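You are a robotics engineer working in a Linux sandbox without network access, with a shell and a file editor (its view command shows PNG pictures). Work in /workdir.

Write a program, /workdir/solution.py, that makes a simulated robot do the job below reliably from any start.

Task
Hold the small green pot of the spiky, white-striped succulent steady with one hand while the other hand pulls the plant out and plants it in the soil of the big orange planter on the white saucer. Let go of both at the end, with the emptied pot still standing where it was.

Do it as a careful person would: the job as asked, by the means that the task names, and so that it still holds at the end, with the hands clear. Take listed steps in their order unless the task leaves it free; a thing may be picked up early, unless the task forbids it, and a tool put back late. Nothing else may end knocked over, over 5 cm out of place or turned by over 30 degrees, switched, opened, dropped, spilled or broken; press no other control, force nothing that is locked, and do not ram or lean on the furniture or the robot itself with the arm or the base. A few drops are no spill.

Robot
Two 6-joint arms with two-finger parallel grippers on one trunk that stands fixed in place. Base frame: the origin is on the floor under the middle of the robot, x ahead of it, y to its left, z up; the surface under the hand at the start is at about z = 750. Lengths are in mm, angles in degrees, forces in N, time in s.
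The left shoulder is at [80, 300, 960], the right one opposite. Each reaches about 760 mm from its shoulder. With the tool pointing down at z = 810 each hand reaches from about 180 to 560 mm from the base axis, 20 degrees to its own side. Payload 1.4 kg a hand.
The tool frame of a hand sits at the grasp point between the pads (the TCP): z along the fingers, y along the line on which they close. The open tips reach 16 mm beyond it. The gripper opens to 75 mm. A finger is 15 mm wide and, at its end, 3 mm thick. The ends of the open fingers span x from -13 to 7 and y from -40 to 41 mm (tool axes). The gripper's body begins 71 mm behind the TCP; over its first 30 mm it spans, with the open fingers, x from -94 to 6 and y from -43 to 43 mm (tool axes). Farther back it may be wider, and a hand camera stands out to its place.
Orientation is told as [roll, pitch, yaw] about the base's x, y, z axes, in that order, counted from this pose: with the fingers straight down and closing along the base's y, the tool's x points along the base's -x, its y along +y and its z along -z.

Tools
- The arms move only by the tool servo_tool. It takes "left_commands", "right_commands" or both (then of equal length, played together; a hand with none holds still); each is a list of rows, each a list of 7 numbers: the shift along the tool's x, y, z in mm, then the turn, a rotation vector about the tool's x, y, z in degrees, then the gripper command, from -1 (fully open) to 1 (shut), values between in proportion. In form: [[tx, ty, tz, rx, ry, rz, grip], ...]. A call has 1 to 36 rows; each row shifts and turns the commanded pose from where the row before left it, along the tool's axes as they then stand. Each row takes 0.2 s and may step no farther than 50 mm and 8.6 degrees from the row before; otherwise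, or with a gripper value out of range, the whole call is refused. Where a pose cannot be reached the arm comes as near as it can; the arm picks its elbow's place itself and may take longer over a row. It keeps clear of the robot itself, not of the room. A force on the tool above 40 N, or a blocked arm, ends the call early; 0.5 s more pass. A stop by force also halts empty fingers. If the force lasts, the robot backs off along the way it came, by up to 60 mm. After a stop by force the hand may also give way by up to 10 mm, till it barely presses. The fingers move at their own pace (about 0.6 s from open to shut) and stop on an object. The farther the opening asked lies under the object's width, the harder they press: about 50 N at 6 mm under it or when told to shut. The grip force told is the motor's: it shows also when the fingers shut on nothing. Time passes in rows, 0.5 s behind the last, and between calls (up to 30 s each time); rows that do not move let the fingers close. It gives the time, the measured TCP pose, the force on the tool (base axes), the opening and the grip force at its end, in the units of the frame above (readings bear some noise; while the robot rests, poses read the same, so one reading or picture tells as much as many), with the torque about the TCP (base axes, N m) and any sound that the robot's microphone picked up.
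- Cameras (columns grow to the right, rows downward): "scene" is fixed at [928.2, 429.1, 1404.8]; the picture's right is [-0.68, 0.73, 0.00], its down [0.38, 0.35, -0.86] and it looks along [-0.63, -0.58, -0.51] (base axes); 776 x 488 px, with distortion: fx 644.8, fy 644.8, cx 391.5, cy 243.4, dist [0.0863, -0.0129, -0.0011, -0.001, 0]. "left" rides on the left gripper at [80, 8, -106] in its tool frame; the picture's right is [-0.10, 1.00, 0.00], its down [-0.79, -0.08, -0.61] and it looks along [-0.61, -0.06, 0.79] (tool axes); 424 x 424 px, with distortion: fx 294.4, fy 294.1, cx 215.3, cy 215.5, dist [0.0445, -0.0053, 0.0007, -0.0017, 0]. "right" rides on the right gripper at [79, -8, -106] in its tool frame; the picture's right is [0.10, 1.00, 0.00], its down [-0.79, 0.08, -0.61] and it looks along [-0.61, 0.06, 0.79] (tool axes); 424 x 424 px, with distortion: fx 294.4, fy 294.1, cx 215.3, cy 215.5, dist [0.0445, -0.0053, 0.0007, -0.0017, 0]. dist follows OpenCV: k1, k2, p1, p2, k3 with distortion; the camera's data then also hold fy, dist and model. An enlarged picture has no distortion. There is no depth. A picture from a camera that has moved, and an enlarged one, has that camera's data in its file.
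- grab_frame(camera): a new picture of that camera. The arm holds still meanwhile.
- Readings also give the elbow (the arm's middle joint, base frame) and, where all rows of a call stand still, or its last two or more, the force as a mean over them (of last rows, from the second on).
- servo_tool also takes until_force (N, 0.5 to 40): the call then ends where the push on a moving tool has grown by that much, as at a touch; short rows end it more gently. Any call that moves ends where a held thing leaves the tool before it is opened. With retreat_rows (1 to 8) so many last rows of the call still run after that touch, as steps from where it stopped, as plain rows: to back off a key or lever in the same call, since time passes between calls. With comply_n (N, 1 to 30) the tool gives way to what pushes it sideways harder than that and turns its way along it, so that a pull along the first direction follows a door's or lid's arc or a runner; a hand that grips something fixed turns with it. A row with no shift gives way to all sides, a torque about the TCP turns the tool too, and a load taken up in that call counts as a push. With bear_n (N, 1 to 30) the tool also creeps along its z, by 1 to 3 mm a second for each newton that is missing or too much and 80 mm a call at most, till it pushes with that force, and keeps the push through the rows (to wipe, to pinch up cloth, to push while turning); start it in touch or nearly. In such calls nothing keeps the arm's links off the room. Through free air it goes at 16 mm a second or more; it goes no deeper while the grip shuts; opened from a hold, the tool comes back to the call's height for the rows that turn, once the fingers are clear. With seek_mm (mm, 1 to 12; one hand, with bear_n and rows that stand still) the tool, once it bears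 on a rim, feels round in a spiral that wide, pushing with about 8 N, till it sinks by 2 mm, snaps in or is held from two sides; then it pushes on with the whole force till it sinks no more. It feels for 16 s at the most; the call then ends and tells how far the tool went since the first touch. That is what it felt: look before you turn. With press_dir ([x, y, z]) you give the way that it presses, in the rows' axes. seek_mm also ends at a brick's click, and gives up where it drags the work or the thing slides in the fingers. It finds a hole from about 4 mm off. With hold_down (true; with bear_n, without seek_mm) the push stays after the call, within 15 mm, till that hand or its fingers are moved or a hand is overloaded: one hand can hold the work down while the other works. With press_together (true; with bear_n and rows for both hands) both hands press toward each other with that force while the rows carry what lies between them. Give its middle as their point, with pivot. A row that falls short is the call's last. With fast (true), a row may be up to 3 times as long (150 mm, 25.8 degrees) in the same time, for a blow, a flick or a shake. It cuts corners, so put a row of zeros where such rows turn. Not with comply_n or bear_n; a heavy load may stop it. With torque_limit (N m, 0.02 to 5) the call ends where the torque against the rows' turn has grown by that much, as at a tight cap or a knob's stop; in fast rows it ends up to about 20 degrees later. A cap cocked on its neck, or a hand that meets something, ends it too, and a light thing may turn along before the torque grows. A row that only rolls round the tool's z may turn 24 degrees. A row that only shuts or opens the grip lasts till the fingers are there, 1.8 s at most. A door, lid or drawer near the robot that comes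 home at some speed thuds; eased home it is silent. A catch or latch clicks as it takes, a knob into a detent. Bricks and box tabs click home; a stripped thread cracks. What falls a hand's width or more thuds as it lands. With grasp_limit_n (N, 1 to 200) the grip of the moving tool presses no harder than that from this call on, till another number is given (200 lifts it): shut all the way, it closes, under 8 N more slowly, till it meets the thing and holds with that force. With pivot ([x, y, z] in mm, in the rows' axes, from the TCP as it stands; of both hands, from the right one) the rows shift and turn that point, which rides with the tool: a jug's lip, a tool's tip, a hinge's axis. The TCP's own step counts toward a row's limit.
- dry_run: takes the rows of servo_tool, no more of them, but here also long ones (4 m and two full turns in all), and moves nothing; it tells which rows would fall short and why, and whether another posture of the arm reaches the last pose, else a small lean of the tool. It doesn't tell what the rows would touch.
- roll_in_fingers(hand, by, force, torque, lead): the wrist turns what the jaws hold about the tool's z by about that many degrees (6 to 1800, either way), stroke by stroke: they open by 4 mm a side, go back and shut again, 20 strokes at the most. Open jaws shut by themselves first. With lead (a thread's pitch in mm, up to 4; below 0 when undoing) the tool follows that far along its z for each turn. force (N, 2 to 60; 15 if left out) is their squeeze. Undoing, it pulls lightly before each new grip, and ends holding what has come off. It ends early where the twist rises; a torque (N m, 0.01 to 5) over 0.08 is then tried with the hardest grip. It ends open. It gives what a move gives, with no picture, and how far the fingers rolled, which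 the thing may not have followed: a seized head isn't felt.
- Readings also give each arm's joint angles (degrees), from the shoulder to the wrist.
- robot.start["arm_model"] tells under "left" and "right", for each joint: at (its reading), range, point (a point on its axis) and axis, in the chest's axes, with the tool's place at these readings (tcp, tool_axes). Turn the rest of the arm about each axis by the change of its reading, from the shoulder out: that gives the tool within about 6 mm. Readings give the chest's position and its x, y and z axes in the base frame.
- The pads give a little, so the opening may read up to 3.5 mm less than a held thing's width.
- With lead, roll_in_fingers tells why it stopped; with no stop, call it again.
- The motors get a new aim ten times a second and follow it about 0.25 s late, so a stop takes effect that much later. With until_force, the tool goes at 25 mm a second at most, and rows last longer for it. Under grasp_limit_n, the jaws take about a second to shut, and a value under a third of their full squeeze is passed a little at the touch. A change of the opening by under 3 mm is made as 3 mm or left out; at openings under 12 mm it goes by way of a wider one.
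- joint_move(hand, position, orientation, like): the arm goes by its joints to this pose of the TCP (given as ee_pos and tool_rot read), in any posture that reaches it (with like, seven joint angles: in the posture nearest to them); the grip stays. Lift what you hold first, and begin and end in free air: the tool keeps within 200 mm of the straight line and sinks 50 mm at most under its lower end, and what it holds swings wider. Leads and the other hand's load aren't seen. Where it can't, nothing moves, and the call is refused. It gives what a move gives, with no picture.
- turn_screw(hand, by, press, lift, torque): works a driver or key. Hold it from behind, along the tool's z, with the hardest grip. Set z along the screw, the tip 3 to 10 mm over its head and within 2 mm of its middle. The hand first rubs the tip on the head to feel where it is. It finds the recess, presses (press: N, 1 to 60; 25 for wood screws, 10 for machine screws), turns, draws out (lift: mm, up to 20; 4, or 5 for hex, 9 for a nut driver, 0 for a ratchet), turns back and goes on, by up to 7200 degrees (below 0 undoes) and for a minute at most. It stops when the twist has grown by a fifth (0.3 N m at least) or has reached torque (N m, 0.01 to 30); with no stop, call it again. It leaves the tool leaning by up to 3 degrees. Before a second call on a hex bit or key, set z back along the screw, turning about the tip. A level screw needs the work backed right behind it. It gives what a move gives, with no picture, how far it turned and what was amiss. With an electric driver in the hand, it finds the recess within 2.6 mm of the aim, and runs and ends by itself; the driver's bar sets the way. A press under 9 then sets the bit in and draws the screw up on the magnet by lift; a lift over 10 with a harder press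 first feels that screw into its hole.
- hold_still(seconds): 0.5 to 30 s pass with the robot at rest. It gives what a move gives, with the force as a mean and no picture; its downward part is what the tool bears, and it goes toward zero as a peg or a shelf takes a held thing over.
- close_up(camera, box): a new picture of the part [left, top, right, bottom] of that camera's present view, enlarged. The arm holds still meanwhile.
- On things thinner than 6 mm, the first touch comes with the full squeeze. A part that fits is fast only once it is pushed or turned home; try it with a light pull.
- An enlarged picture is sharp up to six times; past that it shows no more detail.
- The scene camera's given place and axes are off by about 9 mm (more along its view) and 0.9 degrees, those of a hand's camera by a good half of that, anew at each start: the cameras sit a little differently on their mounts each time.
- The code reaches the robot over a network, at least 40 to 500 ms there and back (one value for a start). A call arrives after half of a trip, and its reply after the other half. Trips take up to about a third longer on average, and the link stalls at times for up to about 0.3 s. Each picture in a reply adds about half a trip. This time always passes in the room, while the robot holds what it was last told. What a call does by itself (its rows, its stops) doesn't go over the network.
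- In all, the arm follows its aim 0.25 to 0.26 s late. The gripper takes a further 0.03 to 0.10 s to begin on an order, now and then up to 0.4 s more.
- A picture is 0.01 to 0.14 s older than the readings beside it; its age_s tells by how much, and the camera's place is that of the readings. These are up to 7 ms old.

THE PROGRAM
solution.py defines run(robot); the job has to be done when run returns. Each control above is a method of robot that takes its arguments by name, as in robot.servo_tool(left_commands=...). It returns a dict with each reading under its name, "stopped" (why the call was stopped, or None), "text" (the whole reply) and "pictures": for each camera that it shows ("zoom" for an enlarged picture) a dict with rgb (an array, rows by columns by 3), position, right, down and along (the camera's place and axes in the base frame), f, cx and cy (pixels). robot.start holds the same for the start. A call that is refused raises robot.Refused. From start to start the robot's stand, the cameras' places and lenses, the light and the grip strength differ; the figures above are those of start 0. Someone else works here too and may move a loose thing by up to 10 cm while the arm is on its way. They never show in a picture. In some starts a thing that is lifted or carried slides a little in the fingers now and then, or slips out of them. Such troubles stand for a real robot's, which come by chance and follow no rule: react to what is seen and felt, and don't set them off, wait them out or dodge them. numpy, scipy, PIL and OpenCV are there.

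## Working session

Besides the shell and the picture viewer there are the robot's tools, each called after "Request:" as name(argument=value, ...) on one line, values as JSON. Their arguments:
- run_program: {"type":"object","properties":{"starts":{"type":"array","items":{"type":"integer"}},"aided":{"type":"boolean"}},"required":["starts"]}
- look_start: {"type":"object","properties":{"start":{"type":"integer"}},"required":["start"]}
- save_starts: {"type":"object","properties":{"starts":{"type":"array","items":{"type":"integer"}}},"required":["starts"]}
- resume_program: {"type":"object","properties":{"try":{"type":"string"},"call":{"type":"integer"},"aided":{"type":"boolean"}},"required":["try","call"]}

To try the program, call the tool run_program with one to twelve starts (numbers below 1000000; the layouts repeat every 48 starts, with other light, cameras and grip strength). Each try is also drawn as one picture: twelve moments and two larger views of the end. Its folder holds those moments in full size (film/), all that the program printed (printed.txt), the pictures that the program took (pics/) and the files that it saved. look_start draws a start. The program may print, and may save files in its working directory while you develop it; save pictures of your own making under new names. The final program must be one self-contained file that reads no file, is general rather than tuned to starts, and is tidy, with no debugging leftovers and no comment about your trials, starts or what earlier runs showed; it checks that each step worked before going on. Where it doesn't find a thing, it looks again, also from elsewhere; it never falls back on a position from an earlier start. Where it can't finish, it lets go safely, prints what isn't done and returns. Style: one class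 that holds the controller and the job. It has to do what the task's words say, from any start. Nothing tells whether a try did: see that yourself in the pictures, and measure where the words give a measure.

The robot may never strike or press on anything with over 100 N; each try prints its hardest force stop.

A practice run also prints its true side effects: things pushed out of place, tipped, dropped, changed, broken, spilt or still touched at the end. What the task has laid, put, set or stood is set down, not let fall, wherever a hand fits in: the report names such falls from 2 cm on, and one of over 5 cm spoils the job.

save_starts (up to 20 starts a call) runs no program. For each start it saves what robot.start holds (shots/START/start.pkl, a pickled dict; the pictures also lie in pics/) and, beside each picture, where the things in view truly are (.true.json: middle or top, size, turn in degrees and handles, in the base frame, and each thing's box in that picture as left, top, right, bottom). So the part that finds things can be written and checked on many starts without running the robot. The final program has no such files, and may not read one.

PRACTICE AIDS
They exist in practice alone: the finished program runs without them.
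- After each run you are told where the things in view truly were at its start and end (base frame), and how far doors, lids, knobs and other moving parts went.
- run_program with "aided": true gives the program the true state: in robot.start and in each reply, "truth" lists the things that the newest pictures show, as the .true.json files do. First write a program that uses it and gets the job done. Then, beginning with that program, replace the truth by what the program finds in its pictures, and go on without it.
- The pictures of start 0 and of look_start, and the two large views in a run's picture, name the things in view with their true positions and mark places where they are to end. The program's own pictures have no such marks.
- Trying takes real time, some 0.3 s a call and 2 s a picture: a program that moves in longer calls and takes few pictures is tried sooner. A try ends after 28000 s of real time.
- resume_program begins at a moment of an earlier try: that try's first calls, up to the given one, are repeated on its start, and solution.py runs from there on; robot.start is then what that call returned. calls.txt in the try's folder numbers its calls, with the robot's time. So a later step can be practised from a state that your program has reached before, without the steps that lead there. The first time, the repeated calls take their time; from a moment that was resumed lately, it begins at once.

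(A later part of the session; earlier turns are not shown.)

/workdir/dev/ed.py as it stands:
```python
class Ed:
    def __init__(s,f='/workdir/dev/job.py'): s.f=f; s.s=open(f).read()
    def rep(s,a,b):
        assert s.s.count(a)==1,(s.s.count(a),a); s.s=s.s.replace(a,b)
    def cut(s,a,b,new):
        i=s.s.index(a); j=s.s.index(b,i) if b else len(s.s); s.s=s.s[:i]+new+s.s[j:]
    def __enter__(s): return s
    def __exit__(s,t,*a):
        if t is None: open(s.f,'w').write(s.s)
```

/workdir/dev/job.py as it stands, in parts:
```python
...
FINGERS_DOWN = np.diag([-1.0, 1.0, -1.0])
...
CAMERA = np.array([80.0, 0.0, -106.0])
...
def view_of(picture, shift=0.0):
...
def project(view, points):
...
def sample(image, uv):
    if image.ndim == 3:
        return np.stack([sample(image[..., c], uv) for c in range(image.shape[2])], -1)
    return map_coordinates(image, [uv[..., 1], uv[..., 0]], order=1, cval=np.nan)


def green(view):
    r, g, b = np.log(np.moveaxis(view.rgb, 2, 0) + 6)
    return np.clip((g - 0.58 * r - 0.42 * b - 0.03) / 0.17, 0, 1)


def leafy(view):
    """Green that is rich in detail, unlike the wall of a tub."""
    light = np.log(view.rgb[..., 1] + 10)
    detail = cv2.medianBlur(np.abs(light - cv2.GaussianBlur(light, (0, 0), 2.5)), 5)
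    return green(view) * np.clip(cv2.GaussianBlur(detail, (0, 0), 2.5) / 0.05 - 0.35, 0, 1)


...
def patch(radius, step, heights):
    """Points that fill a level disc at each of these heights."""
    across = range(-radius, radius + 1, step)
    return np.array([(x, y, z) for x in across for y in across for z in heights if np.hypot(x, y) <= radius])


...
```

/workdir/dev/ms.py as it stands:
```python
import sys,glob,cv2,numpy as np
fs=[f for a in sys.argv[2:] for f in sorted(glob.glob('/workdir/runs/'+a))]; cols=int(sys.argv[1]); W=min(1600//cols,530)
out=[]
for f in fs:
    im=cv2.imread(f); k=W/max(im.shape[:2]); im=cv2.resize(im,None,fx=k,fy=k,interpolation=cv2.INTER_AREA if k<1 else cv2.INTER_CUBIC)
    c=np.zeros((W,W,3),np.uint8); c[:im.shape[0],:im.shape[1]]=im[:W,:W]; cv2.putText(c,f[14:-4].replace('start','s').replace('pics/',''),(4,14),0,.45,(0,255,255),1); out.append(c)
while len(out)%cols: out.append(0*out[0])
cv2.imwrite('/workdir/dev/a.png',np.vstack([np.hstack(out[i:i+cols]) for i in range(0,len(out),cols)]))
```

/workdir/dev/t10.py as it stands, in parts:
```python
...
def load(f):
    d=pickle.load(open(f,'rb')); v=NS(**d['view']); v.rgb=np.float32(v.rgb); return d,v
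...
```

```bash
cd /workdir; cat dev/exp21.py; cat dev/params.txt; cat dev/wrap.py; cat dev/rl.sh dev/sm.sh dev/pm.sh; ls runs | tail -20
```

```text
import wrap as W,job,numpy as np
from job import *
def run(robot):
    P=eval(open('/workdir/dev/params.txt').read())
    s=W.restore(robot,P['folder'],'check_hold'); print(P); s.pot.foot_from_right=s.pot.foot+[0,15,8]
    try:
        x,y,z,h,p=P['drop']
        s.follow('right',[(s.pot.foot*FLAT+[x,y,z],aim(h,p))],12)
        s.held=None; s.jaws('right',OPEN); s.regroup(); s.look('scene'); W.log('dropped',W.truth())
        s.persist(s.transplant if P.get('full') else lambda:(s.take_plant(),s.check_hold()),s.regroup,times=P.get('times',3))
        if P.get('full'): s.release_plant(); s.release_pot(); s.check_result()
        print('DONE')
    except Trouble as t: print('TROUBLE',t)
    W.log('end',W.truth())
dict(folder='070_start2004',drop=(-30,-95,965,40,10),full=True,times=2)
"""dev wrapper: logs the job's steps"""
import pickle, numpy as np, cv2, importlib, traceback, time
import job
np.set_printoptions(precision=1,suppress=True,linewidth=250)
POTN,PLN,PTN,JN,SN='zebra haworthia nursery pot','zebra haworthia','terracotta-coloured planter','jade crassula','white saucer'
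S={'n':0,'calls':0,'time':0,'truth':{}}
def fmt(x):
    if isinstance(x,(float,np.floating)): return f'{x:.2f}'
    if isinstance(x,tuple): return '('+' '.join(fmt(y) for y in x)+')'
    if isinstance(x,np.ndarray) and x.shape==(3,3) and 0.09<x[2,2]<0.12: return 'h%.0f'%job.heading_of(x[:,2])
    if isinstance(x,np.ndarray) and x.shape==(3,3): return 'R'+str(job.turn_of(x))
    if hasattr(x,'corners'): return x.name.split()[-1]
    if hasattr(x,'lens'): return 'view'
    if hasattr(x,'facing'): return f'grip p{x.pitch} fit={x.fit} z{x.hand[:,2].round(2).tolist()} y{x.hand[:,1].round(2).tolist()}'
    return str(x)
def log(*a):
    with open('log.txt','a') as f: print(f"[{S['time']:.0f} #{S['calls']}]",*map(fmt,a),file=f)
def truth():
    out=[]
    for n,k in ((POTN,'pot'),(PLN,'plant'),(JN,'jade'),(PTN,'planter')):
        t=S['truth'].get(n)
        if t: out.append(f"{k} {[int(c) for c in t['centre']]} y{t['yaw']:.0f} t{t['tilt']} z{t['foot_top_z'][0]:.0f}")
    return ' | '.join(out)
class Robot:
    def __init__(s,r): s.r=r; s.start=r.start; s.Refused=r.Refused
    def __getattr__(s,k):
        f=getattr(s.r,k)
        def g(**kw):
            S['calls']+=1; r=f(**kw); S['time']=r.get('time',S['time'])
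            if r.get('truth'): S['truth'].update({t['name']:t for t in r['truth']})
            if r.get('stopped'): log('STOPPED',r['stopped'])
            elif k=='servo_tool':
                extra=[l for l in r['text'].splitlines() if l.split(':')[0].strip() not in r and l.strip()]
                if extra: log('TEXT',extra)
            return r
        return g
_fit=job.fit
def fit(view,shape,foot,axes,give,*a):
    r=_fit(view,shape,foot,axes,give,*a); S['n']+=1
    pickle.dump(dict(view={k:(np.float16(v) if k=='rgb' else v) for k,v in vars(view).items()},shape=shape.name,foot=foot,axes=axes,give=give,out=r,truth=dict(S['truth']),now=S.get('now')),open(f"f{S['n']:02d}.pkl",'wb'))
    im=np.uint8(view.rgb[:,:,::-1]).copy()
    p,_=job.outline(view,shape,r[1],r[2])
    for u in job.project(view,r[1]+p@r[2].T): cv2.circle(im,tuple(np.round(np.clip(u,-1e4,1e4)).astype(int)),1,(0,255,255),-1)
    cv2.putText(im,f'{r[0]:.2f}',(5,40),0,.7,(255,255,255),2); cv2.imwrite(f"m{S['n']:02d}.png",im)
    log('    fit',S['n'],shape,r[0],r[1],r[2]); return r
job.fit=fit
def logged(name,show_truth=False,after=None):
    f=getattr(job.Repotter,name)
    def g(s,*a,**k):
        S['now']={k:v for k,v in s.now.items() if k not in('pictures','text','arm_model','truth')}
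        try: r=f(s,*a,**k)
        except Exception as e:
            log(name,'RAISED',repr(e),truth()); raise
        if show_truth is True and name!='rim_height': pickle.dump((S['calls'],{k:v for k,v in vars(s).items() if k not in('robot','now')}),open(f'state_{name}.pkl','wb')); __import__('shutil').copy(f'state_{name}.pkl',f"state_{S['calls']}.pkl")
        log(name,*[x for x in a if isinstance(x,str) or hasattr(x,'corners')],'->',r,*(after(s,*a) if after else ()),truth() if show_truth else ''); return r
    setattr(job.Repotter,name,g)
have=lambda n:hasattr(job.Repotter,n)
logged('find_fingers',after=lambda s,h:(s.mount[h],))
logged('spot'); logged('measure',after=lambda s,h,*a:('lean',s.lean[h]))
logged('jaws')
for n in ('hold_pot','shut_on','pull_out','check_hold','carry','plant','release_plant','release_pot','regroup','put_down','pick_up','check_result'): logged(n,True,lambda s,*a:(s.width('right'),*((s.held.pitch,s.held.middle,job.aim(0,s.held.pitch)@s.held.axes) if s.held else ())))
logged('find_fallen','t'); logged('take_up','t')
logged('plan_grip',after=lambda s,*a:()); logged('size_up','t')
_fr=job.Repotter.find_rosette
def fr(s,middle,axes,reach,most,fallen=False):
    hidden=fallen
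    look=s.look; keep=[]
    s.look=lambda *a:(keep.append(look(*a)),keep[-1])[1]
    try: r=_fr(s,middle,axes,reach,most,hidden)
    finally: del s.look
    v=keep[0]; S['n']+=1
    pickle.dump(dict(view={k:(np.float16(x) if k=='rgb' else x) for k,x in vars(v).items()},now={k:s.now[k] for k in('right_ee_pos','right_tool_rot')},lean=s.lean['right'],args=(middle,axes,reach,most,hidden),out=r,truth=dict(S['truth'])),open(f"r{S['n']:02d}.pkl",'wb'))
    im=np.uint8(v.rgb[:,:,::-1]).copy(); A=axes@job.turn([r[2],0,0])
    pts=np.array([r[1]+u*A[:,2]+t*A[:,1] for u,t in((-85,0),(-33,0),(2,30),(20,0),(2,-30),(-33,0))])
    cv2.polylines(im,[np.int32(np.clip(s.seen(v,pts),-1e4,1e4))],False,(0,255,255),1)
    cv2.putText(im,f'{r[0]:.2f} {r[2]}',(5,40),0,.7,(255,255,255),2); cv2.imwrite(f"r{S['n']:02d}.png",im)
    log('    rosette',S['n'],r[0],axes.T@(r[1]-middle),r[2]); return r
job.Repotter.find_rosette=fr
logged('survey_planter',True,lambda s:(s.bed.foot,s.bed.offset,s.bed.heading))
def run(robot):
    S['truth']={t['name']:t for t in robot.start.get('truth') or []}; log('start',truth())
    job.run(Robot(robot)); log('end',truth())
_play=job.Repotter.play
def play(s,hand,steps,**o):
    try: return _play(s,hand,steps,**o)
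    finally:
        p,r=s.pose(hand); c,cr=s.command[hand]
        with open('moves.txt','a') as f: print(f"[{S['time']:.0f} #{S['calls']}]",hand[0],len(steps),'p',p,'c-p',c-p,'rot',job.turn_of(cr@r.T),'F',np.array(s.now[hand+'_force']),'q',np.array(s.now[hand+'_joint angles']),'w',s.width(hand),'|',truth(),file=f)
job.Repotter.play=play

def restore(robot,folder,name):
    n,st=pickle.load(open(f'/workdir/runs/{folder}/state_{name}.pkl','rb'))
    s=job.Repotter.__new__(job.Repotter); s.__dict__.update(st); s.robot=Robot(robot); s.now=dict(robot.start); S['calls']=n
    S['truth']={t['name']:t for t in robot.start.get('truth') or []}
    return s

if hasattr(job.Repotter,'take_up'):
    _su=job.Repotter.size_up
    def su(s,place,tilt):
        look=s.look; keep=[]; r=None; eye=s.pose('right')[0]+s.pose('right')[1]@job.CAMERA
        s.look=lambda *a:(keep.append(look(*a)),keep[-1])[1]
        try: r=_su(s,place,tilt); return r
        finally:
            del s.look
            S['n']+=1
            pickle.dump(dict(views=[{k:(np.float16(x) if k=='rgb' else x) for k,x in vars(v).items()} for v in keep],eye=eye,now={k:s.now[k] for k in('right_ee_pos','right_tool_rot')},lean=s.lean['right'],place=place,out=r,posts=s.posts(),truth=dict(S['truth'])),open(f"u{S['n']:02d}.pkl",'wb'))
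            v=keep[-1]; im=np.uint8(v.rgb[:,:,::-1]).copy()
            if r:
                m=r[0]; c=tuple(map(int,s.seen(v,m))); cv2.circle(im,c,int(29*job.pixels_per_mm(v,m)),(0,255,255),1)
                cv2.line(im,c,tuple(map(int,s.seen(v,m-85*r[1][:,2]))),(0,255,255),1)
            cv2.imwrite(f"r{S['n']:02d}.png",im)
    job.Repotter.size_up=su
    _so=job.Repotter.shut_on
    def so(s,*a):
        try: return _so(s,*a)
        finally:
            if s.pulled: S['n']+=1; cv2.imwrite(f"r{S['n']:02d}.png",np.uint8(s.look('right').rgb[:,:,::-1]))
    job.Repotter.shut_on=so
#!/bin/bash
d=$(ls -d /workdir/runs/${1:-0}* | tail -1); echo $d
grep -v -e '  fit ' -e ' jaws ' -e ' measure .*lean' -e ' spot ' $d/log.txt | sed -E 's/ -> None//; s/pot \[[^]]*\] y[-0-9]+ (t[0-9]+) z[0-9]+ \| /p\1 /; s/\| jade \[[^]]*\] y[-0-9]+ (t[0-9]+).*/j\1/; s/ [pj]t[0-2]\b//g; s/, / /g; s/  +/ /g; s/\[ /[/g' | cut -c1-190
cd /workdir; python3 dev/ms.py 5 "$(basename $d)/r*.png" 2>/dev/null
#!/bin/bash
for d in "$@"; do echo "$(basename $d): $(grep -E '\] (hold_pot|shut_on|check_hold|plant|regroup|put_down|end) |RAISED|STOPPED' $d/log.txt | sed -E 's/.*\] ([a-z_]+) RAISED ([A-Za-z]+\([^)]*\)).*/\1 \2;/; s/.*STOPPED (.{50}).*/STOP \1;/; s/.*\] ([a-z_]+) (-> None ([0-9.]+) ([0-9]*))?.*pot \[[^]]*\] y[-0-9]+ (t[0-9]+) .*\| plant \[[^]]*\] y[-0-9]+ (t[0-9]+) (z[0-9]+) \| jade \[[^]]*\] y[-0-9]+ (t[0-9]+).*/\1 \3 \4 \6 \7 p\5 j\8;/; s/ [pj]t[0-2]\b//g' | tr '\n' ' ' | sed -E 's/  +/ /g')"; done
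#!/bin/bash
# moves of the planting
d=/workdir/runs/$1; a=$(grep -m1 'carry' $d/log.txt | sed -E 's/.*#([0-9]+)\].*/\1/'); b=$(grep -E '\] (release_plant|end) ' $d/log.txt | head -1 | sed -E 's/.*#([0-9]+)\].*/\1/')
awk -v a=${a:-0} -v b=$b '{n=$2; gsub(/[#\]]/,"",n); if(n+0>a+1 && n+0<=b-2) print}' $d/moves.txt | sed -E 's/^\[[0-9]+ //; s/ q \[[^]]*\]//; s/\| pot [^|]*//; s/\| jade.*planter (\[[^]]*\]).*/ P\1/; s/  +/ /g; s/, / /g; s/\[ /[/g; s/ \]/]/g; s/\| plant//'
069_start2009
069_start2010
069_start2011
069_start2012
070_start2004
070_start2006
071_start2004
072_start2006
073_start2006
074_start2004
075_start2006
076_start2006
077_start2006
078_start2006
079_start2004
080_start2004
081_start2004
082_start2004
083_start2004
084_start2004
```

```bash
cd /workdir; dev/rl.sh 084; ls runs/084_start2004 runs/084_start2004/pics
```

```text
/workdir/runs/084_start2004
[104 #70] regroup 74.80 plant [567 67 774] y-49 t83 z738
[104 #71] dropped plant [567 67 774] y-49 t83 z738
[120 #80] rosette 5 0.73 [0. 73. 154.] 6
[120 #81] find_fallen -> ([534.5 59.2 843.6] 0.00) plant [567 67 774] y-49 t83 z738
[129 #85] size_up -> ([543.1 62.9 843.6] R[0. 0. 36.9]) plant [567 67 774] y-49 t83 z738
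[129 #85] plan_grip -> grip p45 fit=True z[0.57 0.42 -0.71] y[-0.6 0.8 0.0] 
[146 #92] shut_on RAISED Trouble("the right hand didn't get hold of the plant") plant [567 67 774] y-49 t83 z738
[146 #93] take_up RAISED Trouble("the right hand didn't get hold of the plant") plant [567 67 774] y-49 t83 z738
[146 #93] pick_up RAISED Trouble("the right hand didn't get hold of the plant") plant [567 67 774] y-49 t83 z738
[152 #95] regroup 75.00 plant [567 67 774] y-49 t83 z738
[169 #104] rosette 12 0.74 [0. 73. 153.] 3
[169 #105] find_fallen -> ([533.5 59.3 843.7] 0.00) plant [567 67 774] y-49 t83 z738
[180 #110] size_up -> ([542.6 62.8 843.7] R[0. 0. 36.9]) plant [567 67 774] y-49 t83 z738
[180 #110] plan_grip -> grip p45 fit=True z[0.57 0.42 -0.71] y[-0.6 0.8 0.0] 
[197 #117] shut_on RAISED Trouble("the right hand didn't get hold of the plant") plant [567 67 774] y-49 t83 z738
[197 #118] take_up RAISED Trouble("the right hand didn't get hold of the plant") plant [567 67 774] y-49 t83 z738
[197 #118] pick_up RAISED Trouble("the right hand didn't get hold of the plant") plant [567 67 774] y-49 t83 z738
[197 #118] end plant [567 67 774] y-49 t83 z738
runs/084_start2004:
calls.txt
f01.pkl
f02.pkl
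f03.pkl
f04.pkl
f08.pkl
f09.pkl
f10.pkl
f11.pkl
film
film.png
log.txt
m01.png
m02.png
m03.png
m04.png
m08.png
m09.png
m10.png
m11.png
moves.txt
pics
printed.txt
r05.pkl
r05.png
r06.png
r07.png
r12.pkl
r12.png
r13.png
r14.png
solution.py
state_70.pkl
state_95.pkl
state_regroup.pkl
u06.pkl
u13.pkl

runs/084_start2004/pics:
084_right.json
084_right.png
090_scene.json
090_scene.png
095_right.json
095_right.png
096_zoom.json
096_zoom.png
097_right.json
097_right.png
101_right.json
101_right.png
102_scene.json
102_scene.png
107_right.json
107_right.png
117_right.json
117_right.png
124_right.json
124_right.png
125_zoom.json
125_zoom.png
126_right.json
126_right.png
130_right.json
130_right.png
131_scene.json
131_scene.png
136_right.json
136_right.png
146_right.json
146_right.png
```

View /workdir/runs/084_start2004/pics/102_scene.png

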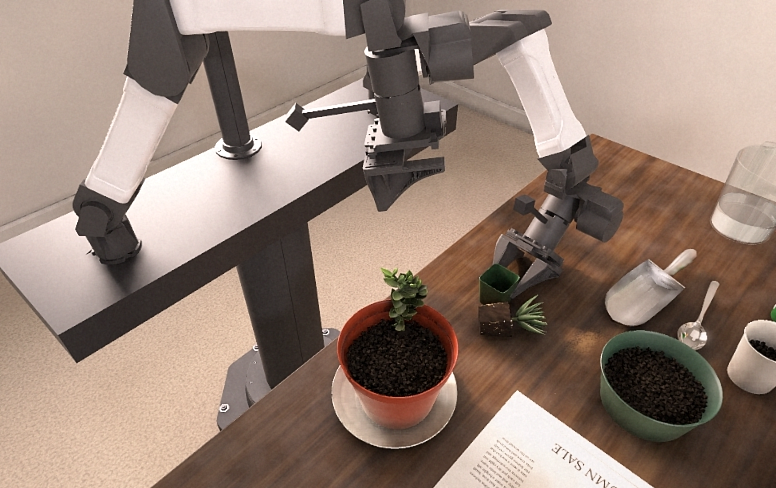

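View /workdir/dev/a.png

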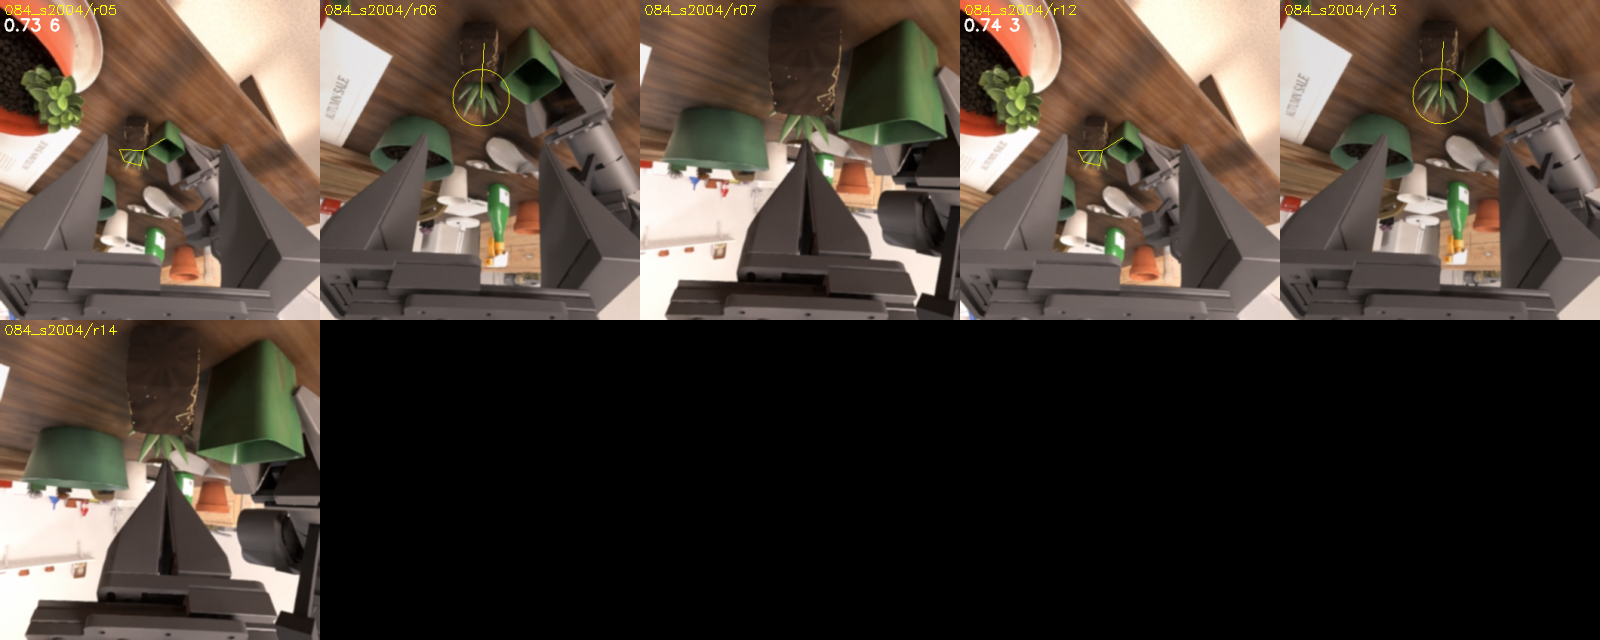

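```bash
cd /workdir; cat > dev/t_stand.py <<'E'
import sys,json,pickle,glob,numpy as np,cv2
sys.path.insert(0,'/workdir/dev')
from job import *
from PIL import Image
def pic(p):
    d=json.load(open(p[:-4]+'.json')); d['rgb']=np.array(Image.open(p).convert('RGB')); return d
for run in ('084_start2004','083_start2004','082_start2004','081_start2004'):
  for f in sorted(glob.glob(f'/workdir/runs/{run}/r*.pkl')):
    d=pickle.load(open(f,'rb'))
    if not d['args'][4] or d['out'][0]<0.35: continue
    low=d['out'][1]; at=np.array(d['now']['right_ee_pos']); ax=Rotation.from_euler('xyz',d['now']['right_tool_rot'],degrees=True).as_matrix()@FINGERS_DOWN
    sight=at+ax@CAMERA-low; high=low+sight*56/sight[2]
    sc=view_of(pic(sorted(glob.glob(f'/workdir/runs/{run}/pics/*scene.png'))[0]))
    t=d['truth']['zebra haworthia']
    for name,im in (('green',green(sc)),('leafy',leafy(sc))):
        print(run,f[-7:],name,np.nan_to_num(sample(im,project(sc,np.array([[low],[high]])+patch(24,3,[0])))).mean(1).round(2),low.round(),high.round(),t['centre'],t['tilt'])
E
python3 dev/t_stand.py
```

```text
084_start2004 r05.pkl green [0.5 0.9] [588.  93. 788.] [535.  59. 844.] [567.0, 67.0, 774.0] 83
084_start2004 r05.pkl leafy [0.5  0.75] [588.  93. 788.] [535.  59. 844.] [567.0, 67.0, 774.0] 83
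084_start2004 r12.pkl green [0.52 0.91] [587.  93. 788.] [533.  59. 844.] [567.0, 67.0, 774.0] 83
084_start2004 r12.pkl leafy [0.52 0.76] [587.  93. 788.] [533.  59. 844.] [567.0, 67.0, 774.0] 83
082_start2004 r05.pkl green [0.29 0.14] [628.  95. 788.] [567.  61. 844.] [622.0, 58.0, 774.0] 83
082_start2004 r05.pkl leafy [0.29 0.12] [628.  95. 788.] [567.  61. 844.] [622.0, 58.0, 774.0] 83
082_start2004 r11.pkl green [0.27 0.13] [628.  96. 788.] [567.  62. 844.] [622.0, 58.0, 774.0] 83
082_start2004 r11.pkl leafy [0.27 0.11] [628.  96. 788.] [567.  62. 844.] [622.0, 58.0, 774.0] 83
082_start2004 r17.pkl green [0.28 0.15] [627.  95. 788.] [566.  61. 844.] [622.0, 58.0, 774.0] 83
082_start2004 r17.pkl leafy [0.28 0.14] [627.  95. 788.] [566.  61. 844.] [622.0, 58.0, 774.0] 83
081_start2004 r05.pkl green [0.26 0.41] [616.  86. 788.] [557.  54. 844.] [600.0, 49.0, 774.0] 83
081_start2004 r05.pkl leafy [0.26 0.35] [616.  86. 788.] [557.  54. 844.] [600.0, 49.0, 774.0] 83
081_start2004 r08.pkl green [0.56 0.1 ] [621.  65. 788.] [575.  35. 844.] [600.0, 49.0, 774.0] 83
081_start2004 r08.pkl leafy [0.56 0.07] [621.  65. 788.] [575.  35. 844.] [600.0, 49.0, 774.0] 83
```

```bash
cd /workdir; cat > /tmp/e.py <<'E'
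import sys; sys.path.insert(0,'/workdir/dev')
from ed import Ed
with Ed() as e:
    e.rep("if at_high > at_low + 0.2 else","if at_low < 0.12 and at_high > 0.2 else")
E
python3 /tmp/e.py; echo "dict(folder='070_start2004',drop=(-30,-95,965,40,10),full=True,times=3)" > dev/params.txt; cat solution.py
```

```text
import sys; sys.path.insert(0,'/workdir/dev')
from exp21 import run
```

Request:
resume_program(try="070_start2004", call=66, aided=true)

```text
start 2004: the program ran to its end; ended at 428 s after 123 calls; force stops 0; side effects: none; picture: runs/085_start2004/film.png
truly, at the start (base frame, mm): zebra haworthia nursery pot middle [510.0, 100.0, 779.0], turned -90.0 degrees; zebra haworthia middle [510.0, 98.0, 806.0], turned -90.0 degrees; terracotta-coloured planter middle [515.0, -149.0, 815.0], turned -90.0 degrees; jade crassula middle [472.0, -101.0, 841.0], turned -90.0 degrees; white saucer middle [510.0, -150.0, 761.0], turned -90.0 degrees; metal scoop middle [695.0, 300.0, 771.0], turned 82.0 degrees; dusty empty nursery pot middle [734.0, -408.0, 773.0], turned -82.0 degrees; spoon middle [772.0, 300.0, 759.0], turned -84.0 degrees; green echeveria nursery pot middle [809.0, -179.0, 779.0], turned -89.0 degrees; watering jug middle [735.0, 585.0, 822.0], turned 110.0 degrees; potting mix tub middle [775.0, 85.0, 785.0], turned -90.0 degrees
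truly, at the end (base frame, mm): zebra haworthia nursery pot middle [515.0, 98.0, 779.0], turned -90.0 degrees; zebra haworthia middle [545.0, -151.0, 861.0], turned 68.0 degrees; jade crassula middle [480.0, -100.0, 841.0], turned -93.0 degrees; terracotta-coloured planter middle [521.0, -150.0, 815.0], turned -94.0 degrees; white saucer middle [512.0, -150.0, 761.0], turned -90.0 degrees; metal scoop middle [695.0, 300.0, 771.0], turned 82.0 degrees; spoon middle [772.0, 300.0, 759.0], turned -84.0 degrees; green echeveria middle [805.0, -181.0, 801.0], turned -89.0 degrees; green echeveria nursery pot middle [809.0, -179.0, 779.0], turned -89.0 degrees; potting mix tub middle [775.0, 85.0, 785.0], turned -90.0 degrees; watering jug middle [735.0, 585.0, 822.0], turned 110.0 degrees; plant mister trigger middle [865.0, 361.0, 930.0], turned to -0.0 degrees (shut 0.0, open 20.0)
truly, parts that move: plant mister trigger turns from 0 (shut) to 20 (open) degrees: -0 at the start, -0 to -0 on the way, -0 at the end
{'folder': '070_start2004', 'drop': (-30, -95, 965, 40, 10), 'full': True, 'times': 3}
Trying again: the move was stopped in row 8 (right hand): the held thing left the tool.
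DONE
```

```bash
cd /workdir; dev/rl.sh 085
```

```text
/workdir/runs/085_start2004
[104 #70] regroup 74.60 plant [580 8 774] y34 t81 z734
[104 #71] dropped plant [580 8 774] y34 t81 z734
[120 #80] rosette 5 0.44 [0. 24. 160.] 51
[120 #81] find_fallen -> ([594.3 44. 787.2] 84.00) plant [580 8 774] y34 t81 z734
[128 #84] size_up -> ([609.5 31.5 787.2] h27) plant [580 8 774] y34 t81 z734
[128 #84] plan_grip -> grip p-35 fit=False z[0.58 0.3 -0.75] y[-0.2 0.95 0.22] 
[146 #91] shut_on 59.20 -35 [-2.9 -0. -3.1] R[-16.5 0.7 -11.4] plant [581 3 774] y30 t81 z734
[150 #93] STOPPED stopped in row 8 (right hand): the held thing left the tool; the commanded pose is now the measured one
[150 #93] take_up RAISED Trouble('the move was stopped in row 8 (right hand): the held thing left the tool') plant [566 4 774] y36 t81 z734
[150 #93] pick_up RAISED Trouble('the move was stopped in row 8 (right hand): the held thing left the tool') plant [566 4 774] y36 t81 z734
[157 #96] regroup 75.00 plant [567 4 774] y36 t81 z734
[177 #105] rosette 12 0.61 [0. 15. 149.] -21
[177 #106] find_fallen -> ([583.3 35. 787.6] 84.00) plant [567 4 774] y36 t81 z734
[187 #111] size_up -> ([595.4 29.1 787.6] h30) plant [567 4 774] y36 t81 z734
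[187 #111] plan_grip -> grip p-25 fit=False z[0.45 0.26 -0.86] y[-0.22 0.96 0.18] 
[204 #119] shut_on 57.80 -25 [-6.3 -0. -4. ] R[-18.2 0.1 -8.5] plant [565 -3 774] y31 t81 z734
[213 #121] take_up plant [425 -19 1032] y26 t67 z976
[241 #130] put_down 75.00 plant [457 -401 774] y99 t81 z734
[246 #134] size_up -> ([451.7 -379.2 787.6] h74) plant [457 -401 774] y99 t81 z734
[246 #134] plan_grip -> grip p25 fit=True z[-0.09 -0.31 -0.95] y[-0.96 0.28 0.0] 
[262 #142] shut_on 58.20 25 [-4.9 0. -3.8] R[0.1 0.1 0.3] plant [454 -413 774] y88 t81 z734
[276 #145] take_up plant [442 -6 1021] y41 t27 z953
[276 #145] pick_up 55.40 25 [-4.9 0. -3.8] R[0.1 0.1 0.3] plant [442 -6 1021] y41 t27 z953
[277 #147] rosette 17 0.63 [0. -7. 5.] -21
[277 #147] check_hold 55.40 25 [-9.4 -0. -5.9] R[-15.9 0.1 0.3] plant [442 -6 1021] y41 t27 z953
[282 #150] carry 54.80 25 [-9.4 -0. -5.9] R[-15.9 0.1 0.3] plant [539 -151 1033] y62 t25 z968
[337 #163] measure RAISED Trouble("the right hand doesn't see the orange planter") plant [541 -155 874] y69 t12 z815
[398 #171] plant 54.80 25 [-9.4 -0. -5.9] R[-15.9 0.1 0.3] plant [546 -155 853] y69 t14 z793
[411 #178] release_plant 74.80 plant [545 -151 861] y68 t19 z799
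[420 #181] release_pot 74.80 plant [545 -151 861] y68 t19 z799
[423 #189] check_result 74.80 plant [545 -151 861] y68 t19 z799
[423 #189] end plant [545 -151 861] y68 t19 z799
```

```bash
cd /workdir; ls -l --time-style=full-iso runs/085_start2004 | sort -k7 | awk '{print $7,$9}' | sed -n '1,8p;$p'; ls -l --time-style=full-iso dev/params.txt dev/t_stand.py; uptime; nproc; dev/pm.sh 085_start2004
```

```text
 
00:00:00.000000000 calls.txt
00:00:00.000000000 film.png
01:23:20.272038036 solution.py
01:23:30.831219033 state_70.pkl
01:23:42.164115170 f01.pkl
01:23:42.173632529 m01.png
01:23:42.326482347 f02.pkl
02:10:16.821632529 film
-rw-r--r-- 1 agent agent   72 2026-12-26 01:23:09.575113482 +0000 dev/params.txt
-rw-r--r-- 1 agent agent 1016 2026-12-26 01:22:58.371390589 +0000 dev/t_stand.py
 02:10:49 up 16:27,  0 users,  load average: 0.18, 0.06, 0.01
2bash: dev/pm.sh: Permission denied
```

View /workdir/runs/085_start2004/film.png

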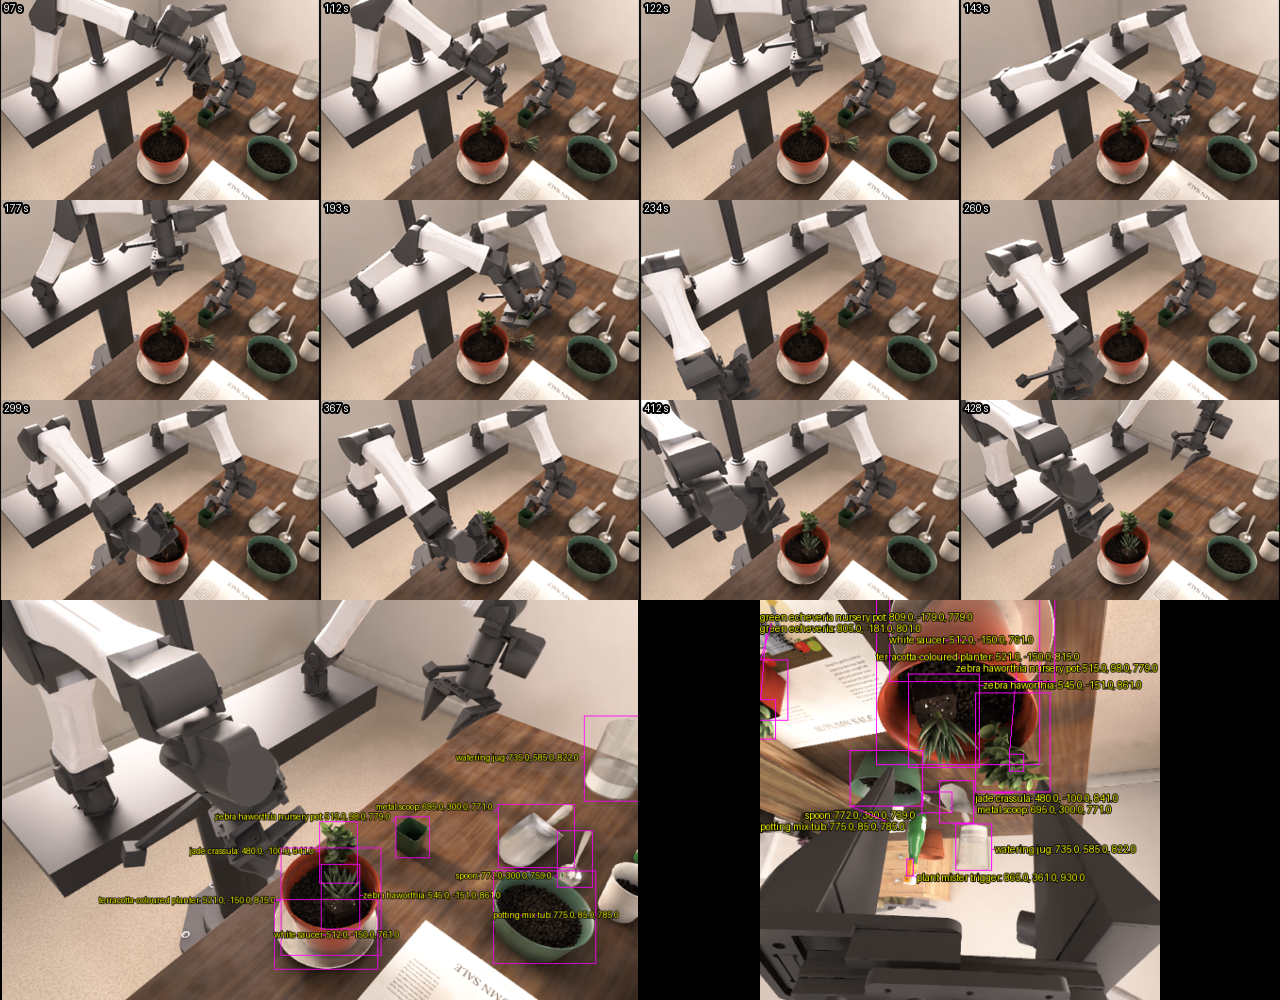

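```bash
cd /workdir; ls -l --time-style=full-iso runs/085_start2004 | sort -k7 | awk '{print substr($7,1,8),$9}' | grep -v -e '\.pkl' | tr '\n' ';'; echo; bash dev/pm.sh 085_start2004
```

```text
 ;00:00:00 calls.txt;00:00:00 film.png;01:23:20 solution.py;01:23:42 m01.png;01:23:42 m02.png;01:23:42 m03.png;01:23:42 m04.png;01:23:54 r05.png;01:24:04 r06.png;01:24:47 r07.png;01:25:36 m08.png;01:25:36 m09.png;01:25:36 m10.png;01:25:36 m11.png;01:25:55 r12.png;01:26:22 r13.png;01:27:03 r14.png;01:29:47 r15.png;01:30:57 r16.png;01:32:35 r17.png;01:33:18 m18.png;01:33:59 m19.png;01:36:49 m20.png;01:40:14 m21.png;01:44:23 m22.png;02:06:17 moves.txt;02:06:18 m23.png;02:06:19 m24.png;02:06:19 m25.png;02:06:19 m26.png;02:06:29 m27.png;02:06:37 pics;02:06:37 m28.png;02:06:37 printed.txt;02:06:37 log.txt;02:10:16 film;
#152] r 7 p [525.5 -152.4 931.1] c-p [0.7 0.8 -5.4] rot [-0. 0. 0.4] F [0.4 -0.8 0.5] w 54.8  [540 -163 911] y67 t11 z852 P[515 -149 815]
#153] r 2 p [525.7 -152.1 926.7] c-p [0.3 0.9 -5.] rot [-0. 0. 0.5] F [1.3 -1.1 0.6] w 54.8  [540 -162 907] y68 t11 z848 P[515 -149 815]
#156] r 66 p [522.3 -146.1 911.9] c-p [2.8 -2.2 -2.2] rot [0.4 -0.2 0.4] F [-0.1 -0.2 -0.5] w 54.8  [537 -154 892] y69 t12 z833 P[515 -149 815]
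#159] r 66 p [524.8 -148.1 902.3] c-p [1.9 -2.9 -4.6] rot [0.3 0.1 0.4] F [-4.7 1.5 0.7] w 54.8  [539 -156 883] y69 t12 z824 P[515 -149 815]
#162] r 66 p [526.4 -147.8 893.4] c-p [0.6 -4.3 -7.7] rot [0.2 0.5 0.5] F [-4.9 1.2 0.7] w 54.8  [541 -155 874] y69 t12 z815 P[515 -149 815]
#165] r 66 p [528.3 -147.3 884.1] c-p [-1. -5.7 -10.4] rot [-0.2 0.8 0.4] F [-5. 0.4 1.2] w 54.8  [543 -155 865] y69 t12 z805 P[515 -149 815]
#167] r 66 p [527.7 -147.2 877.2] c-p [-0.4 -6.7 -15.5] rot [-0.5 1.3 0.] F [-6.1 1.3 1.] w 54.8  [543 -155 858] y69 t12 z798 P[515 -149 815]
#169] r 66 p [529.4 -146. 873.] c-p [-1.8 -8.9 -20.8] rot [-0.8 2.1 0.] F [-4.5 1.4 1.4] w 54.8  [545 -154 854] y69 t13 z794 P[518 -149 815]
#171] r 66 p [529.9 -147.2 871.5] c-p [-3.1 -9.6 -23.5] rot [-0.9 3.2 -0.4] F [-7.1 2.4 3.1] w 54.8  [546 -155 853] y69 t14 z793 P[521 -149 815]
#172] r 7 p [530.9 -143.8 877.7] c-p [-1. -3.4 -6.2] rot [-0.4 0.3 0.2] F [8. -2.4 -1.] w 54.8  [547 -155 858] y69 t14 z798 P[520 -149 815]
#173] r 1 p [529.5 -142.8 878.] c-p [0.4 -4.4 -6.5] rot [-0.6 0.1 -0.] F [2.8 -1.3 0.3] w 74.6  [552 -155 860] y68 t9 z802 P[521 -150 815]
#174] r 8 p [525.6 -139.6 901.8] c-p [3.9 -3.2 1.2] rot [0. -1. 0.1] F [0.1 -0.4 -3.] w 74.8  [547 -152 861] y68 t17 z800 P[521 -150 815]
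#175] r 2 p [526.2 -140.7 903.7] c-p [4.8 -5. 0.2] rot [0.1 -1.4 0.4] F [-0.6 0.3 -2.1] w 74.8  [547 -152 861] y68 t17 z800 P[521 -150 815]
#176] r 2 p [528.4 -142.4 906.] c-p [3.7 -5.3 -2.6] rot [0.1 -1.1 0.6] F [1.2 0.6 -1.7] w 74.8  [547 -152 861] y68 t17 z800 P[521 -150 815]
```

```bash
cd /workdir; bash dev/pm.sh 070_start2004 | cut -c1-150; ls -l --time-style=full-iso runs/070_start2004 | sort -k7 | awk '{print substr($7,1,8),$9}' | grep -v -e '\.pkl' | tr '\n' ';'; awk 'length>120{print FILENAME": "FNR": "length}' dev/job.py; python3 -m pyflakes dev/job.py 2>&1 | head; printf "import sys; sys.path.insert(0,'/workdir/dev')\nfrom wrap import run\n" > solution.py; for i in 0 1 2 3 4 5; do grep -h -m1 start runs/0*_start$i/log.txt 2>/dev/null | tail -1; done
```

```text
#71] r 7 p [530.3 -148.2 935.4] c-p [-0. -0.5 -4.4] rot [0.3 0.2 0.4] F [0. -0.5 1.1] w 55.8  [529 -167 908] y-63 t3 z853 P[515 -149 815]
#72] r 2 p [531. -148.3 931.8] c-p [-0.6 -0.8 -4.1] rot [0.5 0.3 0.7] F [1.1 -0.8 1.5] w 55.8  [530 -167 905] y-63 t3 z850 P[515 -149 815]
#75] r 54 p [528.3 -146.8 916.9] c-p [1.8 -1.2 -1.2] rot [0.2 0.1 0.4] F [-4.7 0.9 0.] w 54.7  [527 -167 890] y-65 t3 z835 P[515 -149 815]
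#78] r 54 p [531.3 -146.2 906.4] c-p [-1.2 -1.9 -2.7] rot [-0. 0.5 0.4] F [-5.2 1.3 0.7] w 54.7  [531 -167 880] y-66 t2 z825 P[515 -149 815]
#81] r 54 p [530.4 -146.7 894.5] c-p [-0.8 -1.4 -2.8] rot [0. 0.6 0.4] F [-5. 2.1 1.7] w 54.2  [531 -167 869] y-66 t4 z813 P[515 -149 815]
#83] r 53 p [531.2 -146.2 882.4] c-p [-1.7 -1.6 -2.7] rot [-0.5 0.6 0.] F [-2.4 1.4 2.5] w 53.9  [534 -165 858] y-67 t6 z801 P[515 -149 815]
#85] r 50 p [533. -144.7 874.] c-p [-3.9 -3.1 -6.3] rot [-0.6 1.1 -0.3] F [-5.4 1. 2.8] w 53.9  [536 -164 850] y-66 t6 z792 P[515 -149 815]
#87] r 49 p [531.7 -145.9 869.9] c-p [-4.4 -3. -7.6] rot [-0.7 1.8 -0.3] F [-5.1 1.3 1.3] w 53.9  [535 -165 846] y-67 t6 z788 P[516 -149 815]
#89] r 49 p [529. -145.2 868.1] c-p [-2.4 -3.9 -7.1] rot [-0.7 1.1 -0.2] F [-5.2 0.8 1.2] w 53.3  [534 -166 846] y-68 t7 z788 P[516 -149 815]
#90] r 3 p [530.2 -142.3 869.8] c-p [-1.2 -2.9 -1.7] rot [-0.3 0. -0.2] F [-4.6 -0.5 -0.5] w 53.3  [536 -165 847] y-68 t8 z790 P[516 -149 815]
#91] r 1 p [531.7 -143.9 870.3] c-p [-2.7 -1.3 -2.2] rot [-0.2 0.7 -0.1] F [-0.5 0.4 0.3] w 74.8  [530 -164 852] y-67 t9 z792 P[511 -147 815]
#92] r 7 p [532.5 -145.7 885.7] c-p [-0.8 1.8 9.6] rot [0.3 -0.9 0.1] F [-1.1 1.6 -3.] w 75.0  [530 -164 852] y-67 t9 z792 P[511 -147 815]
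 ;00:00:00 calls.txt;00:00:00 film.png;00:01:18 m40.png;00:13:26 moves.txt;00:13:28 m41.png;00:13:28 m42.png;00:13:28 m43.png;00:13:28 m44.png;00:13:33 m45.png;00:13:37 pics;00:13:37 m46.png;00:13:37 printed.txt;00:13:37 log.txt;00:14:41 film;23:54:35 solution.py;23:54:48 m01.png;23:54:53 m02.png;23:55:02 m03.png;23:55:02 m04.png;23:55:03 m05.png;23:55:03 m06.png;23:55:12 m07.png;23:55:12 m08.png;23:55:12 m09.png;23:55:12 m10.png;23:55:22 m11.png;23:55:30 m12.png;23:55:30 m13.png;23:55:31 m14.png;23:55:31 m15.png;23:55:37 m16.png;23:55:37 m17.png;23:55:38 m18.png;23:55:38 m19.png;23:55:43 m20.png;23:55:44 m21.png;23:55:44 m22.png;23:55:44 m23.png;23:56:09 m24.png;23:56:09 m25.png;23:56:10 m26.png;23:56:10 m27.png;23:56:18 m28.png;23:56:18 m29.png;23:56:19 m30.png;23:56:19 m31.png;23:56:26 m32.png;23:56:27 m33.png;23:56:27 m34.png;23:56:27 m35.png;23:57:04 r36.png;23:57:14 m37.png;23:57:38 m38.png;23:59:23 m39.png;dev/job.py: 912: 122
python3.13: No module named pyflakes
[0 #0] start pot [510, 50, 779] y-90 t0 z750 | plant [510, 48, 806] y-90 t0 z753 | jade [472, -151, 841] y-90 t0 z757 | planter [515, -199, 815] y-90 t0 z754
[0 #0] start pot [610, 150, 779] y-90 t0 z750 | plant [610, 148, 806] y-90 t0 z753 | jade [572, -51, 841] y-90 t0 z757 | planter [615, -99, 815] y-90 t0 z754
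[0 #0] start pot [510, 150, 779] y-90 t0 z750 | plant [510, 148, 806] y-90 t0 z753 | jade [472, -51, 841] y-90 t0 z757 | planter [515, -99, 815] y-90 t0 z754
[0 #0] start pot [610, 100, 779] y-90 t0 z750 | plant [610, 98, 806] y-90 t0 z753 | jade [572, -101, 841] y-90 t0 z757 | planter [615, -149, 815] y-90 t0 z754
[0 #0] start pot [510, 100, 779] y-90 t0 z750 | plant [510, 98, 806] y-90 t0 z753 | jade [472, -101, 841] y-90 t0 z757 | planter [515, -149, 815] y-90 t0 z754
```

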